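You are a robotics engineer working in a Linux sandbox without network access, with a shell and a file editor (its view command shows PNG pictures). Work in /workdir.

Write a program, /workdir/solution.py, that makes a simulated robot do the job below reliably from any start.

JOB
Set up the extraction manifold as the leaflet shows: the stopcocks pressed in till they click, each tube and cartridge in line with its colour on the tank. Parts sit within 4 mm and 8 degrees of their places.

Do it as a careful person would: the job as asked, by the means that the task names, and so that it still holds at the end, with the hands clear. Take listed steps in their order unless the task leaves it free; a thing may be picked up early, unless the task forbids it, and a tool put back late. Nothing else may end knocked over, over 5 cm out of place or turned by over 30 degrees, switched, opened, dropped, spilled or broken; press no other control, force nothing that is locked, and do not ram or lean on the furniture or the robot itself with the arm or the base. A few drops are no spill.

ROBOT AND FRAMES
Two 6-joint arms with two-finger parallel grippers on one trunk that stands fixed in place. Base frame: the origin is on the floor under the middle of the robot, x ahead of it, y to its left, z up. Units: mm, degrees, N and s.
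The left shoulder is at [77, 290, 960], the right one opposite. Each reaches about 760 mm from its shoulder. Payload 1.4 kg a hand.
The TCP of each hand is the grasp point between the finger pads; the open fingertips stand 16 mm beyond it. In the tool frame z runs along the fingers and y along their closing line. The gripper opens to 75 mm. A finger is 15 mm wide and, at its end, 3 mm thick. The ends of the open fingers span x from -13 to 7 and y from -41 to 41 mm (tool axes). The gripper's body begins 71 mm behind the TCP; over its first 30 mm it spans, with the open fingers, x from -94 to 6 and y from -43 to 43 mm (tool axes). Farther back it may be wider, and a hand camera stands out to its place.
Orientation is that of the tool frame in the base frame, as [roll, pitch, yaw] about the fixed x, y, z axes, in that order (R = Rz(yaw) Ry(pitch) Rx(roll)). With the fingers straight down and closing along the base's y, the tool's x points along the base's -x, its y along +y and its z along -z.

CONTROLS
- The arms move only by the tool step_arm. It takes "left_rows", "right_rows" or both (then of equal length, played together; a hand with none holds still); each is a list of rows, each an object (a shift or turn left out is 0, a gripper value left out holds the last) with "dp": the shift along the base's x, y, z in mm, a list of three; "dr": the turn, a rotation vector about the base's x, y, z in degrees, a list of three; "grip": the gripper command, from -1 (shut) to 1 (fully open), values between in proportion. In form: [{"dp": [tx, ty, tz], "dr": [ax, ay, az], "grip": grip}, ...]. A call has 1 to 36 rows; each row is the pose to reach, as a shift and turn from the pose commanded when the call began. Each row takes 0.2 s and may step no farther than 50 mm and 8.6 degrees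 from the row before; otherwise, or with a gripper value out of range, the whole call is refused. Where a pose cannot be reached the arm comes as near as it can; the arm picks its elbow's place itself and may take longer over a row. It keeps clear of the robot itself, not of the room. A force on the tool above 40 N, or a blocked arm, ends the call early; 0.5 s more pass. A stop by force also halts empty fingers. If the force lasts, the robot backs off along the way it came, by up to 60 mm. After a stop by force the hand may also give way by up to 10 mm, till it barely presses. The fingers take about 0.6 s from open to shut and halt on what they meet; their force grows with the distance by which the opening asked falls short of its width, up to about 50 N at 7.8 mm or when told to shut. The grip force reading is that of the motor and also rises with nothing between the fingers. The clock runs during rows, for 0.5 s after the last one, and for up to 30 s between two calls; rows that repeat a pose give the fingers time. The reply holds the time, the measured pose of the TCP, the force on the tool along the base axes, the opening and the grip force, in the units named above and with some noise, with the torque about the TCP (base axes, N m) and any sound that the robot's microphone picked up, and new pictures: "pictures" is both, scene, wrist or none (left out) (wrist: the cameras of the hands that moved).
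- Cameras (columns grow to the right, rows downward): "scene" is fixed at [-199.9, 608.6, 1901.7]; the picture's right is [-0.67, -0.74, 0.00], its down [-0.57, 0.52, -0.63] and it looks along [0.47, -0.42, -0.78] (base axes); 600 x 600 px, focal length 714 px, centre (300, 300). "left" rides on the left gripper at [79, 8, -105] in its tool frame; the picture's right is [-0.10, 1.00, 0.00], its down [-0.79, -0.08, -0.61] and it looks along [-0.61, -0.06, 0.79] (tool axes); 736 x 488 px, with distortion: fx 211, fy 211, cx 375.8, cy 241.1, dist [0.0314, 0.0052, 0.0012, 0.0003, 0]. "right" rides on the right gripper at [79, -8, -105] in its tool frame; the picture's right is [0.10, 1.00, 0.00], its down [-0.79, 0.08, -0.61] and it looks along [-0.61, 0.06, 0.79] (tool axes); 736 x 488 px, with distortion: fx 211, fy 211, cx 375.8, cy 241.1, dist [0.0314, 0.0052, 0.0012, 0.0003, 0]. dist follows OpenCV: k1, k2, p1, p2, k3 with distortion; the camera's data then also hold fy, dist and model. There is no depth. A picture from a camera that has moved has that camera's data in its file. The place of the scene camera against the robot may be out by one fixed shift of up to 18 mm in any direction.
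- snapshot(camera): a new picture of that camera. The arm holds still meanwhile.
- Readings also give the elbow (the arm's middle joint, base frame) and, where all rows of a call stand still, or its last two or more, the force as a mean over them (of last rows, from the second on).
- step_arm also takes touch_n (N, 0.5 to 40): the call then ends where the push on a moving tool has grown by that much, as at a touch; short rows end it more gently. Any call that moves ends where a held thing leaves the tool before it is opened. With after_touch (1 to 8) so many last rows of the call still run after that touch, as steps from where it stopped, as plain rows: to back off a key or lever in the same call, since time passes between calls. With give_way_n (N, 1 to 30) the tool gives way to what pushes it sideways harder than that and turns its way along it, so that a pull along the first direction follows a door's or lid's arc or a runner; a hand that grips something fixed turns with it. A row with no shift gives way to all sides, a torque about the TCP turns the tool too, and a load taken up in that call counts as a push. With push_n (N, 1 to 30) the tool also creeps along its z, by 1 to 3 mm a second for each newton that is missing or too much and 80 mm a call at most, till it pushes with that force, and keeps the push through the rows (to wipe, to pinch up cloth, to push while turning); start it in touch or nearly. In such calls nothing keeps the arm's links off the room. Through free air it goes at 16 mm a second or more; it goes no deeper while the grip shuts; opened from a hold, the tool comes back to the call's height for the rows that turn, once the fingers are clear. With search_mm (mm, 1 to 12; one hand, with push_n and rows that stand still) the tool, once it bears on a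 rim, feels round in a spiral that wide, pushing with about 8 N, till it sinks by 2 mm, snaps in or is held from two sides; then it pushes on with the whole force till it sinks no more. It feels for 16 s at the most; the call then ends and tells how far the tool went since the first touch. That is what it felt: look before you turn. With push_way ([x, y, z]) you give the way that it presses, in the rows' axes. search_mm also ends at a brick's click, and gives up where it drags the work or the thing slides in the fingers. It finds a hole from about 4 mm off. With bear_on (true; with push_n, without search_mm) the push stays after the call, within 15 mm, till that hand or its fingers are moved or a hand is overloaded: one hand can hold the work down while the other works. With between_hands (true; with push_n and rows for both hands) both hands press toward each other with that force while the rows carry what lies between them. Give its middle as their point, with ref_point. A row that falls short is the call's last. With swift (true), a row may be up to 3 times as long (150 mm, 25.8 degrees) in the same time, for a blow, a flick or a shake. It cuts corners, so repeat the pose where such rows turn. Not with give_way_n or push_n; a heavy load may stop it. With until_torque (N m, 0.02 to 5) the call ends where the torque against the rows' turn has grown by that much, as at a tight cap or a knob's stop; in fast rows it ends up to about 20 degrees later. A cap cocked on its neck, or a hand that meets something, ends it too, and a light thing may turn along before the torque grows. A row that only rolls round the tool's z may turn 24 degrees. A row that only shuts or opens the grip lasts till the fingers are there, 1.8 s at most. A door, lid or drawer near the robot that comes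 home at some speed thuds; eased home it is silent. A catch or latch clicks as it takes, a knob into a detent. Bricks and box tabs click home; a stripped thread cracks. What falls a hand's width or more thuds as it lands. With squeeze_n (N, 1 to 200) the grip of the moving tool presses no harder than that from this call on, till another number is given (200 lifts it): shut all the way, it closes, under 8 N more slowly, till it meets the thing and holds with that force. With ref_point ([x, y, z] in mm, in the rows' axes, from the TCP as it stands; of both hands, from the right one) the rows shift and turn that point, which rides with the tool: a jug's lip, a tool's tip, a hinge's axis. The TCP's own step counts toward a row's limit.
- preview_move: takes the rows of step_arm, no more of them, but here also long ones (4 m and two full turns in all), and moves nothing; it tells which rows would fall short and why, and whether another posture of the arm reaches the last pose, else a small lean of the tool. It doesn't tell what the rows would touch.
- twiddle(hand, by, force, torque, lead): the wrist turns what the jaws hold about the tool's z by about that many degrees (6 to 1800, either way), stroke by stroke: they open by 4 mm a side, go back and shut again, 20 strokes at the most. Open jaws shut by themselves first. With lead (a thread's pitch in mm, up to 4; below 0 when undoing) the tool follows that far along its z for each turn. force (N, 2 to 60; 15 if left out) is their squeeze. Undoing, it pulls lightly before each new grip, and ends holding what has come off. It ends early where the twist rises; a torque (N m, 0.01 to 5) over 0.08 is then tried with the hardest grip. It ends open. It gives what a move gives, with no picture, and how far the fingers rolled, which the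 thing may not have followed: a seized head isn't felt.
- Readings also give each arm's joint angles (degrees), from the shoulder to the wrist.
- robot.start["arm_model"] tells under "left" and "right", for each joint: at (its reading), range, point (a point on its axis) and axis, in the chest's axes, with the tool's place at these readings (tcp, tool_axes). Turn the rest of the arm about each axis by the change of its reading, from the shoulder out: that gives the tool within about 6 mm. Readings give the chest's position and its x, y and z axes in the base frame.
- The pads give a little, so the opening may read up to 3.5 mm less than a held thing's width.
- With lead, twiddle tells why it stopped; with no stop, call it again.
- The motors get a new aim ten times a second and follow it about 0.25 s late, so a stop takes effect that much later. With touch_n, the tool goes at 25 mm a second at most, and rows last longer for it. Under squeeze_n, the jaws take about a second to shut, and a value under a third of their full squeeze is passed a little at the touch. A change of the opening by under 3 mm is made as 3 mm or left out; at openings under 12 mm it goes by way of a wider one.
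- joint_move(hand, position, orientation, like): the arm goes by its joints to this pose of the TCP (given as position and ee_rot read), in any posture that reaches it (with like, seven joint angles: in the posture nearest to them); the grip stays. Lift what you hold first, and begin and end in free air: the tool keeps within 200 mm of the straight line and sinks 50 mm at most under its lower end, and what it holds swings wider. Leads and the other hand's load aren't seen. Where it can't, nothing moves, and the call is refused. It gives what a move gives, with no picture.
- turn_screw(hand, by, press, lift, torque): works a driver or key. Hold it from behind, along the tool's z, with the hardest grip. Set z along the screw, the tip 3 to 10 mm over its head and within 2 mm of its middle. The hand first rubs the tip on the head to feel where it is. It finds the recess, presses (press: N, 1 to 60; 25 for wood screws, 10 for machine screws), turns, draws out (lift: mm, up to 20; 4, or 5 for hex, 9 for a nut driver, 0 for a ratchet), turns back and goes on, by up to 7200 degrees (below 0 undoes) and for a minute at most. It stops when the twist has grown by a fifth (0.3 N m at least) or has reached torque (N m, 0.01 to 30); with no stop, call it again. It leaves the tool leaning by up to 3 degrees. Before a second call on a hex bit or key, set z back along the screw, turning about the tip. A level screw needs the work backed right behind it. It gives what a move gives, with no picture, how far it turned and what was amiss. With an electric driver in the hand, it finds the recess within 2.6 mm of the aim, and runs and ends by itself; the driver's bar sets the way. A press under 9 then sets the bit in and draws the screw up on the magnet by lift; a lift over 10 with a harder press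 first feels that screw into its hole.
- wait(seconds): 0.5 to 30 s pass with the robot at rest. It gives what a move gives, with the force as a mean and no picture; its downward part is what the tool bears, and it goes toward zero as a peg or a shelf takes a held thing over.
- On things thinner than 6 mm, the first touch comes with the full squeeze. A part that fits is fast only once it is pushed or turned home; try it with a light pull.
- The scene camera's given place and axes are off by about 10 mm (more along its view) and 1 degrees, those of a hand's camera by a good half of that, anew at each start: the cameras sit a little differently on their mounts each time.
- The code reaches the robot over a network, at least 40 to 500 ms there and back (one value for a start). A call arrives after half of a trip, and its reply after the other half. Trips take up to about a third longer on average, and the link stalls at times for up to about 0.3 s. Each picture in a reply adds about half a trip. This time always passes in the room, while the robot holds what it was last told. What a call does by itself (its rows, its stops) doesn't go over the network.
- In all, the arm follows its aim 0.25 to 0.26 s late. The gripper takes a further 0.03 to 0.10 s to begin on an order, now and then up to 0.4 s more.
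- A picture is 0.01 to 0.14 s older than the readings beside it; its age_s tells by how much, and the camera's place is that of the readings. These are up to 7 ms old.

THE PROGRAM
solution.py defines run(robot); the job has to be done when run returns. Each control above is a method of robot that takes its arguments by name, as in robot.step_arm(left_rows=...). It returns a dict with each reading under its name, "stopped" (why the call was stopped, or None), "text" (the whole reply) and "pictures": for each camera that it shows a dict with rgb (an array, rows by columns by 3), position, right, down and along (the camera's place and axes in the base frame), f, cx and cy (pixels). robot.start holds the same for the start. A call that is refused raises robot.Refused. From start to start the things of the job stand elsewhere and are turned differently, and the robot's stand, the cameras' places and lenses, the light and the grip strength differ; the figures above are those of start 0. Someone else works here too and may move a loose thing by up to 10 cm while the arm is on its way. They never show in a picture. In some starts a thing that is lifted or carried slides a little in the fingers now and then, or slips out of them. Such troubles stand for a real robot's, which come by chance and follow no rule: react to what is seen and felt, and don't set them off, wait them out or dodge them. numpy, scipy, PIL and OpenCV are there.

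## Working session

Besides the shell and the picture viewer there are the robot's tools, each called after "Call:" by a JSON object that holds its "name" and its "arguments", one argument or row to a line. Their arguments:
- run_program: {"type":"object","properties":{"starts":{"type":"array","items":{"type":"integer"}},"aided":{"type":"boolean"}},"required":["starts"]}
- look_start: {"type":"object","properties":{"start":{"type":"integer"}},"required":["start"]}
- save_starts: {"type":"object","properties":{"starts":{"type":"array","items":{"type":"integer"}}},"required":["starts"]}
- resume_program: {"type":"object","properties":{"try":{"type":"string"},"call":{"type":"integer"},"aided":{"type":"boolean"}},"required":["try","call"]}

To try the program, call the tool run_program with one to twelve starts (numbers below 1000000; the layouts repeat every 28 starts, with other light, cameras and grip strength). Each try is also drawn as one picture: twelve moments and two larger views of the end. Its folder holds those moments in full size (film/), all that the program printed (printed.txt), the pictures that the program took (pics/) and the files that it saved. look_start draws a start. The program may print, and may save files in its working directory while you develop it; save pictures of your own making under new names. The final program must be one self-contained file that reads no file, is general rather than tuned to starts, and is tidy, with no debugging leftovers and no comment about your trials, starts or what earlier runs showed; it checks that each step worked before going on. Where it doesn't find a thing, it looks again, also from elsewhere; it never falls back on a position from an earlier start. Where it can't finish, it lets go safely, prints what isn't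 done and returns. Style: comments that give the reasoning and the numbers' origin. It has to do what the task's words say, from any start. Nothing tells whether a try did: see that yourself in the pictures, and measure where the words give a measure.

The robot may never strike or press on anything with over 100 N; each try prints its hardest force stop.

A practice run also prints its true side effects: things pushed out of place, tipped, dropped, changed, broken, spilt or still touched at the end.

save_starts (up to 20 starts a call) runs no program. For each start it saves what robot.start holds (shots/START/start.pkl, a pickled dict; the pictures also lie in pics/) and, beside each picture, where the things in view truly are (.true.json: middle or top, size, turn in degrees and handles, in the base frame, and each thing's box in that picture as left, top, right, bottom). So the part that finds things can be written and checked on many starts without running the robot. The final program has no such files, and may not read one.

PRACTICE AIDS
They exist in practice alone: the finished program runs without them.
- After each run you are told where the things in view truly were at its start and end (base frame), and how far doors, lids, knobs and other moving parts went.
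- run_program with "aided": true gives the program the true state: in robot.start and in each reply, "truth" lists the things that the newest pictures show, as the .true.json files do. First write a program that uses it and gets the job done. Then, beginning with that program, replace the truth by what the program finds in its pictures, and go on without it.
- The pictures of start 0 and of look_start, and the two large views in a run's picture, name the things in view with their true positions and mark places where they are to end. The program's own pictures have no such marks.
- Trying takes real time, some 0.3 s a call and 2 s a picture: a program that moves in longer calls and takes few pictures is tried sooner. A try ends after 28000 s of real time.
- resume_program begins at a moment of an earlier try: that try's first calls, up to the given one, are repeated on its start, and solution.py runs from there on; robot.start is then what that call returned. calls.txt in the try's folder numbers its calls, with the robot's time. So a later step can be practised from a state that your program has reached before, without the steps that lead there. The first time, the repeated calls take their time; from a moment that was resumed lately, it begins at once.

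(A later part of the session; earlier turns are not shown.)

```bash
cd /workdir && sed -n 1,330p src/f_job.py
```

```text
# ---------------------------------------------------------------- the job

class Seat:
    """A place for a part, on a base or (with none) on the table."""

    def __init__(self, base, local, entry, port=None, falls=(0,)):
        self.base, self.local = base, local
        self.port = port        # which of the tank's labels tells the colour that belongs here
        self.entry = entry      # how far above it the part first meets what takes it
        self.falls = falls      # how far above it the part may be let go

    def pose(self):
        return self.base.pose() @ self.local if self.base else self.local


class Part(Thing):
    """A thing to be put in. It is gripped on an upright round piece of it."""

    def __init__(self, world, name, shape, girth, height, depth, play=0.2, mass=0.0, keyed=False):
        super().__init__(world, name, shape, play)
        self.girth = girth      # the diameter of the gripped piece
        self.height = height    # where the tool's axis crosses the part's
        self.depth = depth      # how far beyond the TCP that is
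        self.mass = mass
        self.keyed = keyed      # whether its turn about its own axis matters
        self.home = self.seat = None    # where it was taken from, and where it is to go
        self.fall = 0           # how far above its seat it is to be let go
        self.clicked = False

    def grasp(self, heading, tilt):
        """The tool in the part's frame."""
        return hand_pose(self.height * Z, heading, tilt) @ pose(-self.depth * Z)

    def slips(self):
        """Its steps in the fingers, in its own axes: a mm down, a mm forward, a degree about the closing line."""
        tool = inverse(self.pose()) @ self.parent.pose()
        across, down = tool[:3, 1], -self.pose()[2, :3]
        return np.array([np.r_[down, 0, 0, 0], np.r_[np.cross(down, across), 0, 0, 0],
                         np.r_[np.cross(apply(tool, self.depth * Z), np.radians(across)), across]])

    def slacken(self, swing):
        """Allows for a small slip in the fingers, and for a swing by that many degrees."""
        slips = self.slips() * np.array([[1], [0.2], [swing]])
        self.belief.cov[self.slot, self.slot] += slips.T @ slips
        self.loosen([0.15, 0.15, 0.1, 0.15, 0.15, 0.2 * self.keyed])

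    def lose(self):
        """It may also have dropped into its seat, or back to where it was taken from."""
        super().lose()
        sigmas = [0.5, 0.5, 2, 1, 1, 10 * self.keyed + 0.02] if self.small else [12, 12, 8, 4, 3, 8]
        for seat in (self.home, self.seat):
            if seat and seat.base and norm((seat.pose() - self.local)[:2, 3]) < 30:
                self.whereabouts.insert(0, (seat.base, seat.local, sigmas))


# Where a hand looks from, as x, y and z from a spot on the table, heading and tilt; y and heading count outward.
VIEWS = [(-115, 0, 230, 0, 20), (-90, 90, 190, 15, 15), (-90, -170, 200, -30, 30), (-40, -40, 190, 15, 35),
         (-130, -50, 280, 0, 15), (-110, -150, 280, 0, 30), (-110, 120, 260, 0, 30), (10, 30, 260, 0, 25)]


class Job:
    def __init__(self, robot):
        world = self.world = World()
        self.left, self.right = self.hands = [Hand(robot, world, name) for name in ("left", "right")]
        self.left.other, self.right.other = self.right, self.left
        self.tank = Thing(world, "tank", tank_shape(), 0.4)
        self.tube_board = Thing(world, "tube board", tube_board_shape(), 0.1)
        self.cartridge_board = Thing(world, "cartridge board", cartridge_board_shape(), 0.1)
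        self.rack = Part(world, "rack", rack_shape(), 13.8, 100, 3, 0.8, 0.15, True)
        self.lid = Part(world, "lid", lid_shape(), 23.8, 55, 0, 1.0, 0.25, True)
        self.tubes = [Part(world, "tube", tube_shape(), 16, 92, 6) for _ in SLOTS]
        self.stopcocks = [Part(world, "stopcock", stopcock_shape(), 12.4, 26, 7, keyed=True) for _ in SLOTS]
        self.cartridges = [Part(world, "cartridge", cartridge_shape(), 19, 63, 5) for _ in SLOTS]
        for parts, board, y, z in ((self.tubes, self.tube_board, 0, 0), (self.cartridges, self.cartridge_board, 0, 0),
                                   (self.stopcocks, self.cartridge_board, COCK_ROW, COCK_FOOT)):
            for part, x in zip(parts, SLOTS):
                part.home, part.found = Seat(board, pose((x, y, MAT + z)), 40), True
                part.put(board, part.home.local, [0.3, 0.3, 0.2, 0.3, 0.3, 2 if part.keyed else 0.02])
        # The things lie across the bench, the tank in the middle; the search reaches 160 mm and 40 degrees each way.
        for thing, y, z in ((self.tank, 0, 0), (self.tube_board, 300, 0), (self.lid, 300, MAT),
                            (self.cartridge_board, -300, 0), (self.rack, -300, MAT)):
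            thing.whereabouts = [(None, pose((510, y, TABLE + z), -90 * Z), [80, 80, 0.2, 0.05, 0.05, 20])]

    # ------------------------------------------------------------ finding

    def find(self, hand, things, spot, least=2):
        """Looks over the table round a spot from one place after another. What does not show twice is lost."""
        sightings = dict.fromkeys(things, 0)
        for count, (x, y, z, heading, tilt) in enumerate(VIEWS):
            if count >= least and min(sightings.values()) >= 2:
                break
            view = hand_pose((spot[0] + x, spot[1] + hand.side * y, TABLE + z), hand.side * heading, tilt)[None]
            room = clearance(view, hand.skin(OPEN), self.world.obstacles(hand), 25)
            if hand.slack(view)[0] > hand.SLACK and room[0] >= 25:
                hand.travel(view[0], OPEN)
                if not hand.calibrated:
                    hand.calibrate()
                if hand.calibrated:
                    shares = hand.look(*(thing for thing in things if not (thing.small and thing.found)))
                    for thing in things:
                        sightings[thing] += shares.get(thing, 0) > 0.6
        for thing in things:
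            if sightings[thing] < 2 and thing.found:
                thing.lose()

    def survey(self):
        """Each hand looks over its side of the table and the middle. Four views apiece teach the arm's errors."""
        for hand, things in ((self.right, (self.cartridge_board, self.rack, self.tank)),
                             (self.left, (self.tube_board, self.lid, self.tank))):
            self.find(hand, things, (510, 300 * hand.side), 4)
            self.park(hand)

    def find_lost(self):
        """The nearer hand looks first, then the other one, as far as they are empty."""
        for thing in self.world.things:
            spot = thing.pose()[:2, 3]
            for hand in sorted(self.hands, key=lambda hand: -hand.side * spot[1]):
                if not thing.found and not hand.held:
                    self.park(hand.other)
                    self.find(hand, [thing], spot)
            if not thing.found:
                raise Setback(f"the {thing.name} is not found")

    def look(self, hands, *expected):
        """These hands look. The expected things must show, and no loose thing in view may have left its place."""
        best = {}
        for hand in hands:
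            for thing, share in hand.look().items():
                best[thing] = max(share, best.get(thing, 0))
        loose = [thing for thing in (self.tank, self.rack, self.lid) if thing.parent is None and thing in best]
        # A thing that bears others is borne out by them too.
        gone = [thing for thing in loose if max(best.get(member, 0) for member in self.world.family(thing)) < 0.25]
        gone += [thing for thing in expected if best.get(thing, 0) < (0.25 if thing.small else 0.35)]
        if gone:
            gone[0].lose()
            raise Setback(f"the {gone[0].name} is not where it should be")

    def park(self, hand):
        hand.travel(hand_pose((370, 430 * hand.side, 1000), 0, 30))

    # ------------------------------------------------------------ planning

    def effort(self, hand, part, T, grasps, lift, lean=0, falls=(0,)):
        """For each grasp of the part at T, how awkward it is, and by how much it is best held higher.

        It has to be steered up to `lift` above T, where it may have to lean by that many degrees to be in reach."""
        poses, obstacles = T @ grasps, self.world.obstacles(part, *self.hands)
        low, high, over_rim = (hand.slack(raised(poses, height)) - hand.SLACK
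                               for height in (0, lift, max(lift, TABLE + TANK_RIM + 15 - T[2, 3])))
        reached = (low > 4) & (high > -4.5 * lean) & (over_rim > -60)
        # The steering is steadier the more the elbow is bent, up to some 45 degrees or 30 mm more slack.
        strain = ((30 - high).clip(0, 30) / 10) ** 2 + (over_rim.clip(max=0) / 12) ** 2
        costs = np.full((len(falls), len(poses)), np.inf)
        for cost, fall in zip(costs, falls):
            room = clearance(raised(poses[reached], fall), hand.skin(part.girth + 6), obstacles, 7)
            cost[reached] = np.where(room > 0, 0.3 * (7 - room) ** 2 + 0.4 * fall, np.inf)
        # Near its shoulder, pointing away from it and downward, the arm presses best.
        outward = poses[:, :3, 3] - hand.points[0]
        askew = (heading_of(poses[:, :3, 2]) - heading_of(outward) + 180) % 360 - 180
        posture = (norm(outward, axis=1) / 250) ** 2 + (askew / 30) ** 2 + 5 * (1 + poses[:, 2, 2])
        return costs.min(0) + strain + posture, np.array(falls)[costs.argmin(0)]

    def plan(self, parts, seat):
        """Chooses one of the parts, the hand, the grasp and the fall: in reach at both ends and clear of all around.

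        A round part may arrive turned by any angle, so its frame is turned to make the same grasp hold at both ends."""
        headings, tilts = np.arange(-20, 201, 10.0), np.arange(20, 76, 5.0)
        grasps = parts[0].grasp(*grid(tilts, headings).T[::-1])
        spins = headings[:, None] - headings
        plans = []
        for hand in self.hands:
            at_seat, falls = (v.reshape(len(tilts), 1, -1) for v in
                              self.effort(hand, parts[0], seat.pose(), grasps, seat.entry + 10, 6, seat.falls))
            for part in parts:
                at_pick = self.effort(hand, part, part.pose(), grasps, 45)[0].reshape(len(tilts), -1, 1)
                total = at_pick + at_seat + np.where(part.keyed & (spins != 0), np.inf, 0)
                t, p, s = np.unravel_index(total.argmin(), total.shape)
                plans.append((total.min(), part, hand, part.grasp(headings[s], tilts[t]), spins[p, s], falls[t, 0, s]))
        cost, part, hand, grasp, spin, fall = min(plans, key=lambda plan: plan[0])
        if np.isinf(cost):
            raise Setback(f"the {part.name} or its place is out of reach")
        part.seat, part.fall = seat, fall
        return part, hand, grasp, pose(degrees=spin * Z)

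    def watch(self, hand, part, grasp, seat):
        """Brings the idle hand's camera to where it sees the part's way in, best at right angles to the other camera."""
        stations = [part.pose()] + [raised(seat.pose(), height) for height in (0, seat.entry + 20)]
        busy = [(shape, T @ grasp) for T in stations for shape in (hand.other.fingers.shape, hand.other.gripper.shape)]
        standing = self.world.obstacles(part, *self.hands)
        place = apply(seat.pose(), (seat.entry + 5) * Z)
        # The place is to lie beside and below the fingers, which fill the middle of the picture.
        distances, sideways, headings, tilts = grid((160, 200, 250, 310), (-0.9, 0, 0.9), range(-60, 16, 15), (20, 35, 50)).T
        spots = distances[:, None] * unit(np.outer(sideways, X) - 0.35 * Y + Z)
        poses = hand_pose((0, 0, 0), hand.side * headings, tilts)
        poses[:, :3, 3] = place - np.einsum("nij,nj->ni", poses[:, :3, :3], apply(hand.lens, spots))
        cameras = poses @ hand.lens
        eyes = cameras[:, :3, 3]
        other_sight = unit((place - (seat.pose() @ grasp @ hand.other.lens)[:3, 3])[:2])
        costs = distances / 60 + 3 * (unit((place - eyes)[:, :2]) @ other_sight) ** 2
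        for shape, T in standing + busy[-2:]:
            costs += 3 * shape.hides(apply(inverse(T), place), apply(inverse(T), eyes), np.zeros(len(eyes)))
        if seat.base is self.tank:
            # The glass does not show, so the labels have to: inside the picture, and from the front.
            labels = apply(inverse(cameras) @ self.tank.pose(), grid(PORTS, [LABEL_Y], [LABEL_Z]))
            facing = (unit(labels) * (inverse(cameras) @ self.tank.pose())[:, None, :3, 1]).sum(2)
            costs -= 8 * ((np.abs(labels[..., :2]) < labels[..., 2:] * (1.5, 0.95)).all(2) * facing.clip(0, 0.7)).mean(1)
        # The hand keeps short of the leaflet behind the tank, above the tank's rim, and to its own side.
        x, y, z = poses[:, :3, 3].T
        free = (x < place[0] + 30) & (z > TABLE + TANK_RIM + 20) & (hand.side * (y - place[1]) > 50)
        free &= hand.slack(poses) > hand.SLACK
        obstacles = standing + busy + [(part.shape, T) for T in stations]
        costs[~free] = np.inf
        costs[free] += 30 - clearance(poses[free], hand.skin(hand.width), obstacles, 30)
        if free.any():
            hand.travel(poses[costs.argmin()])
        else:
            self.park(hand)

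    # ------------------------------------------------------------ handling a part

    def pick(self, hand, part, grasp, spin):
        hand.travel(raised(part.pose() @ spin @ grasp, 38), part.girth + 14)
        self.look([hand], part)
        if part.seat.port is not None and part.colour() != self.tank.colour(part.seat.port):
            part.seat = None
            raise Setback(f"seen from near, the {part.name} is {COLOUR_NAMES[part.colour()]}, unlike its label")
        hand.settle(raised(part.pose() @ spin @ grasp, 30), 1.5)
        hand.go(raised(part.pose() @ spin @ grasp, 1), 6)
        self.look([hand], part)
        hand.settle(part.pose() @ spin @ grasp, 0.8)
        hand.grip(0)
        if abs(hand.width - part.girth + 1) > 3:
            hand.grip(part.girth + 14)
            hand.withdraw()
            part.lose()
            raise Setback(f"the fingers have missed the {part.name}")
        base, T = part.parent, part.pose() @ spin
        if base is not part.seat.base:
            part.home = Seat(base, inverse(base.pose()) @ T if base else T, 40)
        part.jolt()
        part.put(hand, inverse(hand.pose()) @ T, [0.8, 0.8, 1, 1.5, 1.5, 2 if part.keyed else 0.02])
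        hand.held, hand.load = part, part.mass
        hand.look()

    def carry(self, hand, seat):
        part = hand.held
        hand.go(raised(hand.pose(), 45), 6)
        hand.look()
        hand.travel(raised(seat.pose(), seat.entry + 15) @ inverse(part.pose()) @ hand.pose())

    def lower(self, hand, T, entry, end):
        """Lowers the held part to that height over T, steering it as it goes, unless it comes to bear first."""
        part, lag, height = hand.held, 0, np.inf
        # A joint that sticks makes up for it at the next step; a lag that lasts is a push, of some 3 N at 6 mm.
        while lag < (6 if height < entry + 3 else 10):
            step = difference(T, part.pose())
            height = -step[2]
            if height < end + 0.7:
                break
            # Short steps where it enters and where it lands: each one also takes out some of the miss sideways.
            stride = min(2.5 if height > entry - 5 else np.clip(height - end - 4, 2.5, 12), height - end + 0.3)
            hand.nudge(part.pose(), np.r_[0.7 * step[:2], -stride, 0.4 * step[3:]])
            lag = max(0, 0.85 * lag + part.pose()[2, 3] - T[2, 3] - height + stride)
        if lag > 3:
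            hand.send([np.r_[(lag - 2) * Z, 0, 0, 0]] * 3)
            part.slacken(3)

    def insert(self, hand, seat, fall, height):
        """Lines the held part up at that height over a seat and lowers it. Returns whether it has gone in.

        Where it lands on the rim, it goes up and aims anew."""
        part = hand.held
        for attempt in range(6):
            for _ in range(5):
                self.look([hand, hand.other])
                step = difference(raised(seat.pose(), height), part.pose())
                if norm(step[:2]) < 1.5 and abs(step[2]) < 3 and norm(step[3:]) < 1.5:
                    break
                hand.nudge(part.pose(), step)
            # Later attempts feel round in a spiral, in case the pictures mislead the same way each time.
            aside = apply(pose(degrees=137 * attempt * Z), 0.35 * max(attempt - 1, 0) * X)
            self.lower(hand, pose(aside) @ seat.pose(), seat.entry, fall + 3)
            if seat.base:
                seat.base.jolt()
            self.look([hand, hand.other])
            miss = difference(part.pose(), seat.pose())
            # A tip that is as low as that, and over the hole, is in it. Beside the hole it would be 4 mm off or more.
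            if miss[2] < fall + 5.5 and norm(miss[:2]) < 3.2 and norm(miss[3:]) < 6:
                self.lower(hand, seat.pose(), seat.entry, fall + 0.8)
                return True
            height = seat.entry + 8
            hand.go(raised(hand.pose(), height - miss[2]), 5)
        return False

    def release(self, hand, seat):
        part = hand.held
        hand.held, hand.load = None, 0
        hand.grip(part.girth + 7)
        part.put(seat.base, seat.local, [2 * part.play, 2 * part.play, 1, 0.5, 0.5, 1.5 if part.keyed else 0.02])
        part.jolt()
        hand.withdraw()

    def put_back(self, hand):
        """Takes the held part back to where it was. Should that fail, it is set down on whatever is under it."""
        part, home = hand.held, hand.held.home
        try:
            self.park(hand.other)
            self.carry(hand, home)
            if part.small:
                self.watch(hand.other, part, inverse(part.pose()) @ hand.pose(), home)
            self.insert(hand, home, 0, home.entry + 8)
        finally:
            if hand.held:
                T = part.pose()
                self.lower(hand, raised(T, home.pose()[2, 3] - T[2, 3]), 0, 0.8)
                self.release(hand, home)

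    # ------------------------------------------------------------ the steps

    def candidates(self, parts, seat):
        """The part that is meant for a seat, or else the free ones that are most like the port's label."""
        free = [part for part in parts if not part.seat]
        if free and seat.port is not None:
            colour = self.tank.colour(seat.port)
            likest = max(free, key=lambda part: unit(part.votes[0])[colour])
            free = [part for part in free if part.colour() == colour] or [likest]
        return [part for part in parts if part.seat is seat] or free

    def misfit(self, part):
        """How a part misses its seat, if it does. The limits leave a fifth of the job's own for the pictures' errors."""
```

```bash
cd /workdir && sed -n 331,700p src/f_job.py
```

```text
        if not part.found or not part.seat or part.parent is not part.seat.base:
            return "is not in its place"
        miss = difference(part.pose(), part.seat.pose())
        if norm(miss[:3]) > 3.2 or norm(miss[3:]) > 6.4:
            return f"sits {norm(miss[:3]):.1f} mm and {norm(miss[3:]):.1f} degrees off"

    def flaw(self, part):
        return self.misfit(part) or ("has not clicked" if part in self.stopcocks and not part.clicked else None)

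    def set_in(self, parts, seat):
        """One try at a step, from whatever state the last one has left."""
        self.find_lost()
        parts = self.candidates(parts, seat)
        part, hand = parts[0], parts[0].carrier()
        if not self.flaw(part):
            return
        inside, astray = part.parent is seat.base, self.misfit(part) and not part.clicked
        if hand:
            grasp = inverse(part.pose()) @ hand.pose()
        else:
            part, hand, grasp, spin = self.plan(parts, seat)
        # The idle hand comes to watch as soon as the busy one is out of its way, and not while their arms would cross.
        crossing = not inside and hand.side * part.pose()[1, 3] < -100
        if inside:
            self.watch(hand.other, part, grasp, seat)
        elif crossing:
            self.park(hand.other)
        if not hand.held:
            self.pick(hand, part, grasp, spin)
        if crossing:
            self.carry(hand, seat)
            self.watch(hand.other, part, grasp, seat)
        elif not inside:
            self.watch(hand.other, part, grasp, seat)
            self.carry(hand, seat)
        # What only sits askew need not come out of its hole to be set right.
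        if astray and not self.insert(hand, seat, part.fall, part.fall + 4 if inside else seat.entry + 8):
            self.put_back(hand)
            raise Setback(f"the {part.name} does not go in")
        if part in self.stopcocks:
            hand.press()
        self.release(hand, seat)
        self.look([hand, hand.other], part)
        if self.flaw(part):
            raise Setback(f"the {part.name} {self.flaw(part)}")

    def inspect(self):
        """Looks once more at all that stands on the tank."""
        self.park(self.right)
        self.find(self.left, [self.lid] + self.stopcocks + self.cartridges, self.tank.pose()[:2, 3] - 40 * X[:2])

    def persist(self, action, *arguments):
        for tries_left in reversed(range(6)):
            try:
                return action(*arguments)
            except Setback as setback:
                print("Setback:", setback)
                if not tries_left:
                    raise

    def assemble(self):
        """The leaflet's steps. Each row is filled from its far end, so that the hand does not reach over what stands."""
        self.persist(self.survey)
        # Next to the tank's end walls the fingers have no room at full depth; there a tube slides the last bit.
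        lower = [([self.rack], Seat(self.tank, pose(TANK_FLOOR * Z), TANK_RIM - TANK_FLOOR, None, (0, 3)))]
        lower += [(self.tubes, Seat(self.rack, pose((x, 0, RACK_FLOOR)), RACK_TOP - RACK_FLOOR, port, (0, 6, 12)))
                  for port, x in enumerate(PORTS)][::-1]
        upper = [([self.lid], Seat(self.tank, pose(LID_SEAT * Z), LID_UNDERSIDE))]
        upper += [(self.stopcocks, Seat(self.lid, pose((x, 0, PORT_TOP - COCK_TIP)), COCK_TIP)) for x in PORTS]
        # Work on a base may shift it, so the rack is checked again under its tubes, and all on top at the end.
        for step in lower + lower + upper:
            self.persist(self.set_in, *step)
        for port, stopcock in enumerate(sorted(self.stopcocks, key=lambda part: part.seat.local[0, 3])):
            upper.append((self.cartridges, Seat(stopcock, pose((COCK_TOP - CARTRIDGE_TIP) * Z), CARTRIDGE_TIP, port)))
            self.persist(self.set_in, *upper[-1])
        self.persist(self.inspect)
        for step in upper:
            self.persist(self.set_in, *step)

    def finish(self, hand):
        if hand.held:
            self.put_back(hand)
        self.park(hand)

    def report(self):
        for parts in ([self.rack], self.tubes, [self.lid], self.stopcocks, self.cartridges):
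            flaws = [flaw for flaw in map(self.flaw, parts) if flaw]
            for flaw in dict.fromkeys(flaws):
                print(f"Not done: {parts[0].name} {flaw} ({flaws.count(flaw)} of {len(parts)})")


def run(robot):
    job = Job(robot)
    for action in (job.assemble, lambda: job.persist(job.finish, job.right), lambda: job.persist(job.finish, job.left)):
        try:
            action()
        except (Setback, robot.Refused) as trouble:
            print("Given up:", trouble)
    job.report()
```

```bash
cd /workdir && cat dev/debug.py dev/offl.py dev/sm.sh dev/resume.py dev/ex7.py mk.sh dev/ed.py
```

```text
# ======== development hooks
import pickle, time, os, traceback, builtins
np.set_printoptions(precision=1, suppress=True, linewidth=200)
_LOG = open("log.txt", "w"); _N = [0]; _T0 = time.time()
def _p(*w):
    builtins.print(_N[0], *[np.round(x, 1) if isinstance(x, (float, np.floating)) else x for x in w], file=_LOG, flush=True)
def print(*w):
    builtins.print(_N[0], *w); _p("!!", *w)
class _Robot:
    def __init__(s, r): s.r = r; s.start = r.start; s.Refused = r.Refused; s.truth = None; s.calls = []
    def __getattr__(s, n):
        def call(**k):
            rep = getattr(s.r, n)(**k); _N[0] += 1
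            if rep.get("truth"): s.truth = rep["truth"]
            extra = {a: b for a, b in rep.items() if not a.startswith(("left_", "right_", "chest", "left joints", "right joints", "stops so", "stopped in")) and a not in ("text", "pictures", "truth", "time_s", "taken") and b}
            if "pictures" not in k or extra:
                h = "left" if "left_rows" in k else "right"; rows = k.get(h + "_rows", [{"dp": [0], "dr": [0]}])
                _p("   ", n[:4], h[0], len(rows), np.array(rows[-1]["dp"]), np.array(rows[-1]["dr"]), {a: b for a, b in k.items() if "rows" not in a} or "", "->", rep[h + "_position"], "F", rep[h + "_force"], "w", rep[h + "_width"], rep[h + "_finger_force"], ("EXTRA", extra) if extra else "")
            s.calls.append((n, k, {a: b for a, b in rep.items() if a != "pictures"}))
            return rep
        return call
def _draw(W, arm, pic, k=2):
    im = cv2.resize((pic.rgb * 0.9).clip(0, 255).astype(np.uint8), None, fx=k, fy=k, interpolation=cv2.INTER_CUBIC)
    for p in W.outlines(arm.camera()[0], pic, [t for t in W.things if t.known()])[2]:
        cv2.circle(im, tuple(int(round(a)) for a in (p + .5) * k - .5), 1, (255, 0, 255), -1)
    return im[::-1, ::-1, ::-1]
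_PLAIN = (int, float, bool, str, np.ndarray, np.floating, np.integer, np.bool_, tuple, type(None))
def _state(W):
    ix = lambda p: None if p is None else W.things.index(p) if isinstance(p, Thing) else p.name
    return dict(mean=W.belief.mean.copy(), cov=W.belief.cov[np.triu_indices(len(W.belief.cov))],
                things=[(ix(t.parent), {k: (v.copy() if isinstance(v, np.ndarray) else v) for k, v in vars(t).items() if k in ("local", "found", "votes", "lying", "clicked", "fall")}) for t in W.things],
                seats=[{k: (ix(getattr(t, k).base), getattr(t, k).local, getattr(t, k).entry) for k in ("home", "seat") if getattr(t, k, None)} for t in W.things],
                where=[[(ix(p), l, s) for p, l, s in t.whereabouts] for t in W.things],
                arms={t.parent.name: {k: getattr(t.parent, k, None) for k in ("reading", "angles", "width", "load", "greys", "lens", "calibrated", "force")} for t in W.things if t.name == "fingers"})
_picture = Hand.picture
def _picture2(self):
    pic = _picture(self)
    if DEBUG_STATE: st = _state(self.world); st["arm"] = self.name; pickle.dump(st, open("s%04d.pkl" % _N[0], "wb"))
    self._before = self.pose(); self._pic = pic
    return pic
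Hand.picture = _picture2
_look = Hand.look
def _look2(self, *a, **k):
    held = self.other.held or self.held
    h0 = held and inverse(held.parent.pose()) @ held.pose()
    raw = {}; absorb = self.world.absorb
    self.world.absorb = lambda *a, **k: (raw.update(absorb(*a, **k)), dict(raw))[1]
    try: shares = _look(self, *a, **k); pic = self._pic
    finally: del self.world.absorb
    by = {}
    for t, v in raw.items(): by.setdefault(t.name[:5] + ("B" if "board" in t.name else "") + ("*" if t is held else ""), []).append(v)
    _p("  look", self.name[0], "jump", difference(self.pose(), self._before)[:3], " ".join("%s %.2f" % (n, np.median(v)) for n, v in by.items()), "held %s" % difference(inverse(h0) @ inverse(held.parent.pose()) @ held.pose(), np.eye(4)) if held else "")
    if DEBUG_PICS: cv2.imwrite("v%04d.jpg" % _N[0], _draw(self.world, self, pic), [cv2.IMWRITE_JPEG_QUALITY, 75])
    return shares
Hand.look = _look2
def _wrap(cls, name, tell):
    f = getattr(cls, name)
    def g(self, *a, **k):
        r = f(self, *a, **k); _p("*", name, *tell(self, r, *a)); return r
    setattr(cls, name, g)
def _ht(T): return int(round(heading_of(T[:3, 2]))), int(round(np.degrees(np.arccos(-T[2, 2]))))
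def _room(job, r, part, seat):
    ob = job.world.obstacles(part, *job.hands); sk = r[0].skin(part.girth + 6)
    return clearance(np.array([part.pose() @ r[2] @ r[1], raised(seat.pose() @ r[1], part.fall)]), sk, ob, 8)
_jump = World.jump
def _jump2(self, arm, pic, things, slot, steps):
    m = self.belief.mean[slot].copy(); r = _jump(self, arm, pic, things, slot, steps)
    if r: _p("  JUMP", arm.name[0], "scene" if slot is arm.rest else things[0].name, self.belief.mean[slot] - m)
    return r
World.jump = _jump2
_wrap(World, "search", lambda s, r, arm, pic, t, *a: (arm.name[0], t.name, r, t.pose()[:3, 3], heading_of(t.pose()[:3, 0])))
_wrap(Job, "plan", lambda s, r, parts, seat: (r[0].name, s.world.things.index(r[0]), r[1].name, _ht(r[2]), "spin", turn_of(r[3])[2], "fall", r[0].fall, "room", _room(s, r[1:], r[0], seat), "slack", r[1].slack(np.array([r[0].pose() @ r[3] @ r[2], raised(seat.pose() @ r[2], seat.entry + 10)]))))
_wrap(Job, "watch", lambda s, r, hand, *a: (hand.name, hand.pose()[:3, 3], _ht(hand.pose())))
_wrap(Job, "pick", lambda s, r, hand, part, grasp, spin: (part.name, hand.width, difference(part.pose() @ grasp, hand.pose())))
_wrap(Job, "lower", lambda s, r, hand, T, entry, end: (hand.held.name, float(end), difference(hand.held.pose(), T), hand.force))
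_wrap(Hand, "press", lambda s, r: (s.held.clicked, max(c[2][s.name + "_force"][2] for c in s.robot.calls[-4:]), s.force))
def _off(s, part): return difference(part.pose(), part.seat.pose()) if part.seat and part.parent is part.seat.base else ""
_wrap(Job, "release", lambda s, r, hand, seat: ("lid", _off(s, s.lid), "rack", _off(s, s.rack), "real %.0f cpu %.0f" % (time.time() - _T0, time.process_time())))
_wrap(Job, "report", lambda s, r: ["\n     %s %s %s" % (p.name, p.pose()[:3, 3], _off(s, p)) for p in s.world.things if isinstance(p, Part)])
DEBUG_PICS = DEBUG_STATE = True
_run = run
def run(robot):
    r = _Robot(robot)
    try: _run(r)
    except Exception: _p(traceback.format_exc()); builtins.print(traceback.format_exc()[-400:])
    finally:
        pickle.dump(({k: v for k, v in robot.start.items()}, r.calls), open("calls.pkl", "wb")); builtins.print("real %.0f" % (time.time() - _T0))
"""Offline helpers: from offl import *"""
import sys, os, glob, json, pickle, time
_src = "".join(open(f).read() for f in sorted(glob.glob('/workdir/src/*.py'))) + open('/workdir/dev/resume.py').read()
exec(compile(_src, 'all', 'exec'))
np.set_printoptions(precision=2, suppress=True, linewidth=200)
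class _Fake:
    def __init__(s, start): s.start = start
def load(run, n, first=None):
    start = pickle.load(open('/workdir/runs/%s/calls.pkl' % (first or run), 'rb'))[0]
    job = Job(_Fake(start)); st = pickle.load(open('/workdir/runs/%s/s%04d.pkl' % (run, n), 'rb')); _restore(job, st)
    return job, {h.name: h for h in job.hands}[st['arm']]
def ht(T): return int(round(heading_of(T[:3, 2]))), int(round(np.degrees(np.arccos(-T[2, 2]))))
from PIL import Image
import functools
@functools.lru_cache(None)
def _files(run):
    f=[f for f in glob.glob('/workdir/runs/%s/pics/*.png'%run) if not os.path.basename(f).startswith('000_')]
    f.sort(key=lambda f:int(os.path.basename(f).split('_')[0])); return f
@functools.lru_cache(None)
def shots(run): return sorted(int(os.path.basename(f)[1:5]) for f in glob.glob('/workdir/runs/%s/s[0-9]*.pkl'%run))
def picdata(run,n):
    f=_files(run)[shots(run).index(n)]; d=json.load(open(f[:-4]+'.json')); d['rgb']=np.array(Image.open(f).convert('RGB')); return d
_calls={}
def calls(run):
    if run not in _calls: _calls[run]=pickle.load(open('/workdir/runs/%s/calls.pkl'%run,'rb'))
    return _calls[run]
def feed(job,run,n):
    """sets both hands' readings from call n (1-based) of the run, without fading twice"""
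    rep=calls(run)[1][n-1][2]
    for h in job.hands: h.read(rep); h.fingers.shape=finger_shape(h.width)
def overlay(job,arm,pic,k=2):
    W=job.world; im=cv2.resize((pic.rgb * 0.9).clip(0, 255).astype(np.uint8),None,fx=k,fy=k,interpolation=cv2.INTER_CUBIC)
    for p in W.outlines(arm.camera()[0],pic,[t for t in W.things if t.known()])[2]:
        cv2.circle(im,tuple(int(round(a)) for a in (p+.5)*k-.5),1,(255,0,255),-1)
    return im[::-1,::-1].copy()
def names(sh): 
    by={}
    for t,v in sh.items(): by.setdefault(t.name[:5]+('B' if 'board' in t.name else ''),[]).append(v)
    return ' '.join('%s %.2f'%(n,np.median(v)) for n,v in by.items())
#!/bin/sh
# summary of runs
for d in "$@"; do f=/workdir/runs/$d/log.txt; echo "== $d calls $(tail -25 $f | grep -o '^[0-9]*' | tail -1) jumps $(grep -c 'JUMP . scene' $f)/$(grep JUMP $f | grep -vc scene) lowers $(grep -c '\* lower .* [0-9]*[3-9]\.0 ' $f) $(grep '\* release' $f | tail -1 | sed 's/.*release//')"; grep '!!\|Traceback\|Error' $f | cut -c1-150; grep EXTRA $f | grep -v "snap\|click" | sed 's/ step.*EXTRA//' | cut -c1-170| head -8; done


def _restore(job, st):
    W = job.world; n = len(st["mean"]); C = np.zeros((n, n)); C[np.triu_indices(n)] = st["cov"]
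    W.belief.mean, W.belief.cov = st["mean"].copy(), C + C.T - np.diag(np.diag(C))
    hands = {h.name: h for h in job.hands}
    for t, row in zip(W.things, st["things"]):
        p, d = row if len(row) == 2 else (row[0], dict(local=row[1], found=row[2], votes=row[3]))
        t.parent = None if p is None else hands[p] if isinstance(p, str) else W.things[p]
        vars(t).update(d)
        if isinstance(t, Part) and isinstance(p, str): hands[p].held = t
    th = lambda i: None if i is None else W.things[i]
    for t, seats, where in zip(W.things, st.get("seats", []), st.get("where", [])):
        t.whereabouts = [(th(p), l, s) for p, l, s in where]
        if "home" in seats: t.home = Seat(th(seats["home"][0]), *seats["home"][1:])
        if "seat" in seats: t.seat = Seat(th(seats["seat"][0]), *seats["seat"][1:])
    for name, d in st["arms"].items():
        hands[name].calibrated = True
        for k, v in d.items():
            if v is not None: setattr(hands[name], k, v)
        hands[name].fingers.shape = finger_shape(hands[name].width)
def _resumed(robot, tries):
    """tries: list of (first folder, state file); picks the one whose reading fits."""
    best = None
    for first, state in tries:
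        st = pickle.load(open("/workdir/runs/" + state, "rb"))
        if "left_position" not in robot.start: best = (0, first, st); break
        d = sum(norm(st["arms"][h]["reading"][:3, 3] - robot.start[h + "_position"]) for h in ("left", "right"))
        if best is None or d < best[0]: best = (d, first, st)
    _p("resumed", best[:2])
    robot.start = pickle.load(open("/workdir/runs/" + best[1] + "/calls.pkl", "rb"))[0]
    job = Job(robot); _restore(job, best[2]); return job

def run(robot):
    rng = np.random.default_rng(1); at = np.zeros(6); out = []
    out_dir = np.array([0.76, 0.65, 0.3, 0, 0, 0])
    for i in range(500):
        bias = out_dir * 14 * (1 - np.cos(i / 40)) / 2 + np.r_[0, 0, 4, 0, 0, 0]
        step = 0.4 * (bias - at) + rng.normal(size=6) * (1.5, 1.5, 1.5, .4, .4, .2); at += step
        rep = robot.step_arm(right_rows=[{"dp": step[:3].tolist(), "dr": step[3:].tolist()}] * 3)
        out.append((i, at.round(1), rep["right_position"], rep["right_force"], rep["right_joint angles"], rep["time_s"], rep["stopped"], rep["text"] if rep["stopped"] else [l for l in rep["text"].split("\n") if ":" not in l[:22] or "row" in l]))
    open("out.txt", "w").write("\n".join(" ".join(map(str, o)) for o in out))
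    print("stops", [o[0] for o in out if o[6]], "min q3", min(o[4][3] for o in out), "max F", max(norm(o[3]) for o in out))
#!/bin/sh
cd /workdir; cat src/*.py > solution.py; for f in "$@"; do cat dev/$f.py >> solution.py; done; python -m py_compile solution.py && wc -l solution.py
def sub(f,a,b,n=1):
    f='/workdir/'+f; s=open(f).read(); assert s.count(a)>=1,(f,a); assert n==0 or s.count(a)==1,('many',a); open(f,'w').write(s.replace(a,b))
def cut(f,a,b,new):
    """replace from the start of a up to (not including) b"""
    f='/workdir/'+f; s=open(f).read(); i=s.index(a); j=len(s) if b is None else s.index(b,i+1); open(f,'w').write(s[:i]+new+s[j:])
```

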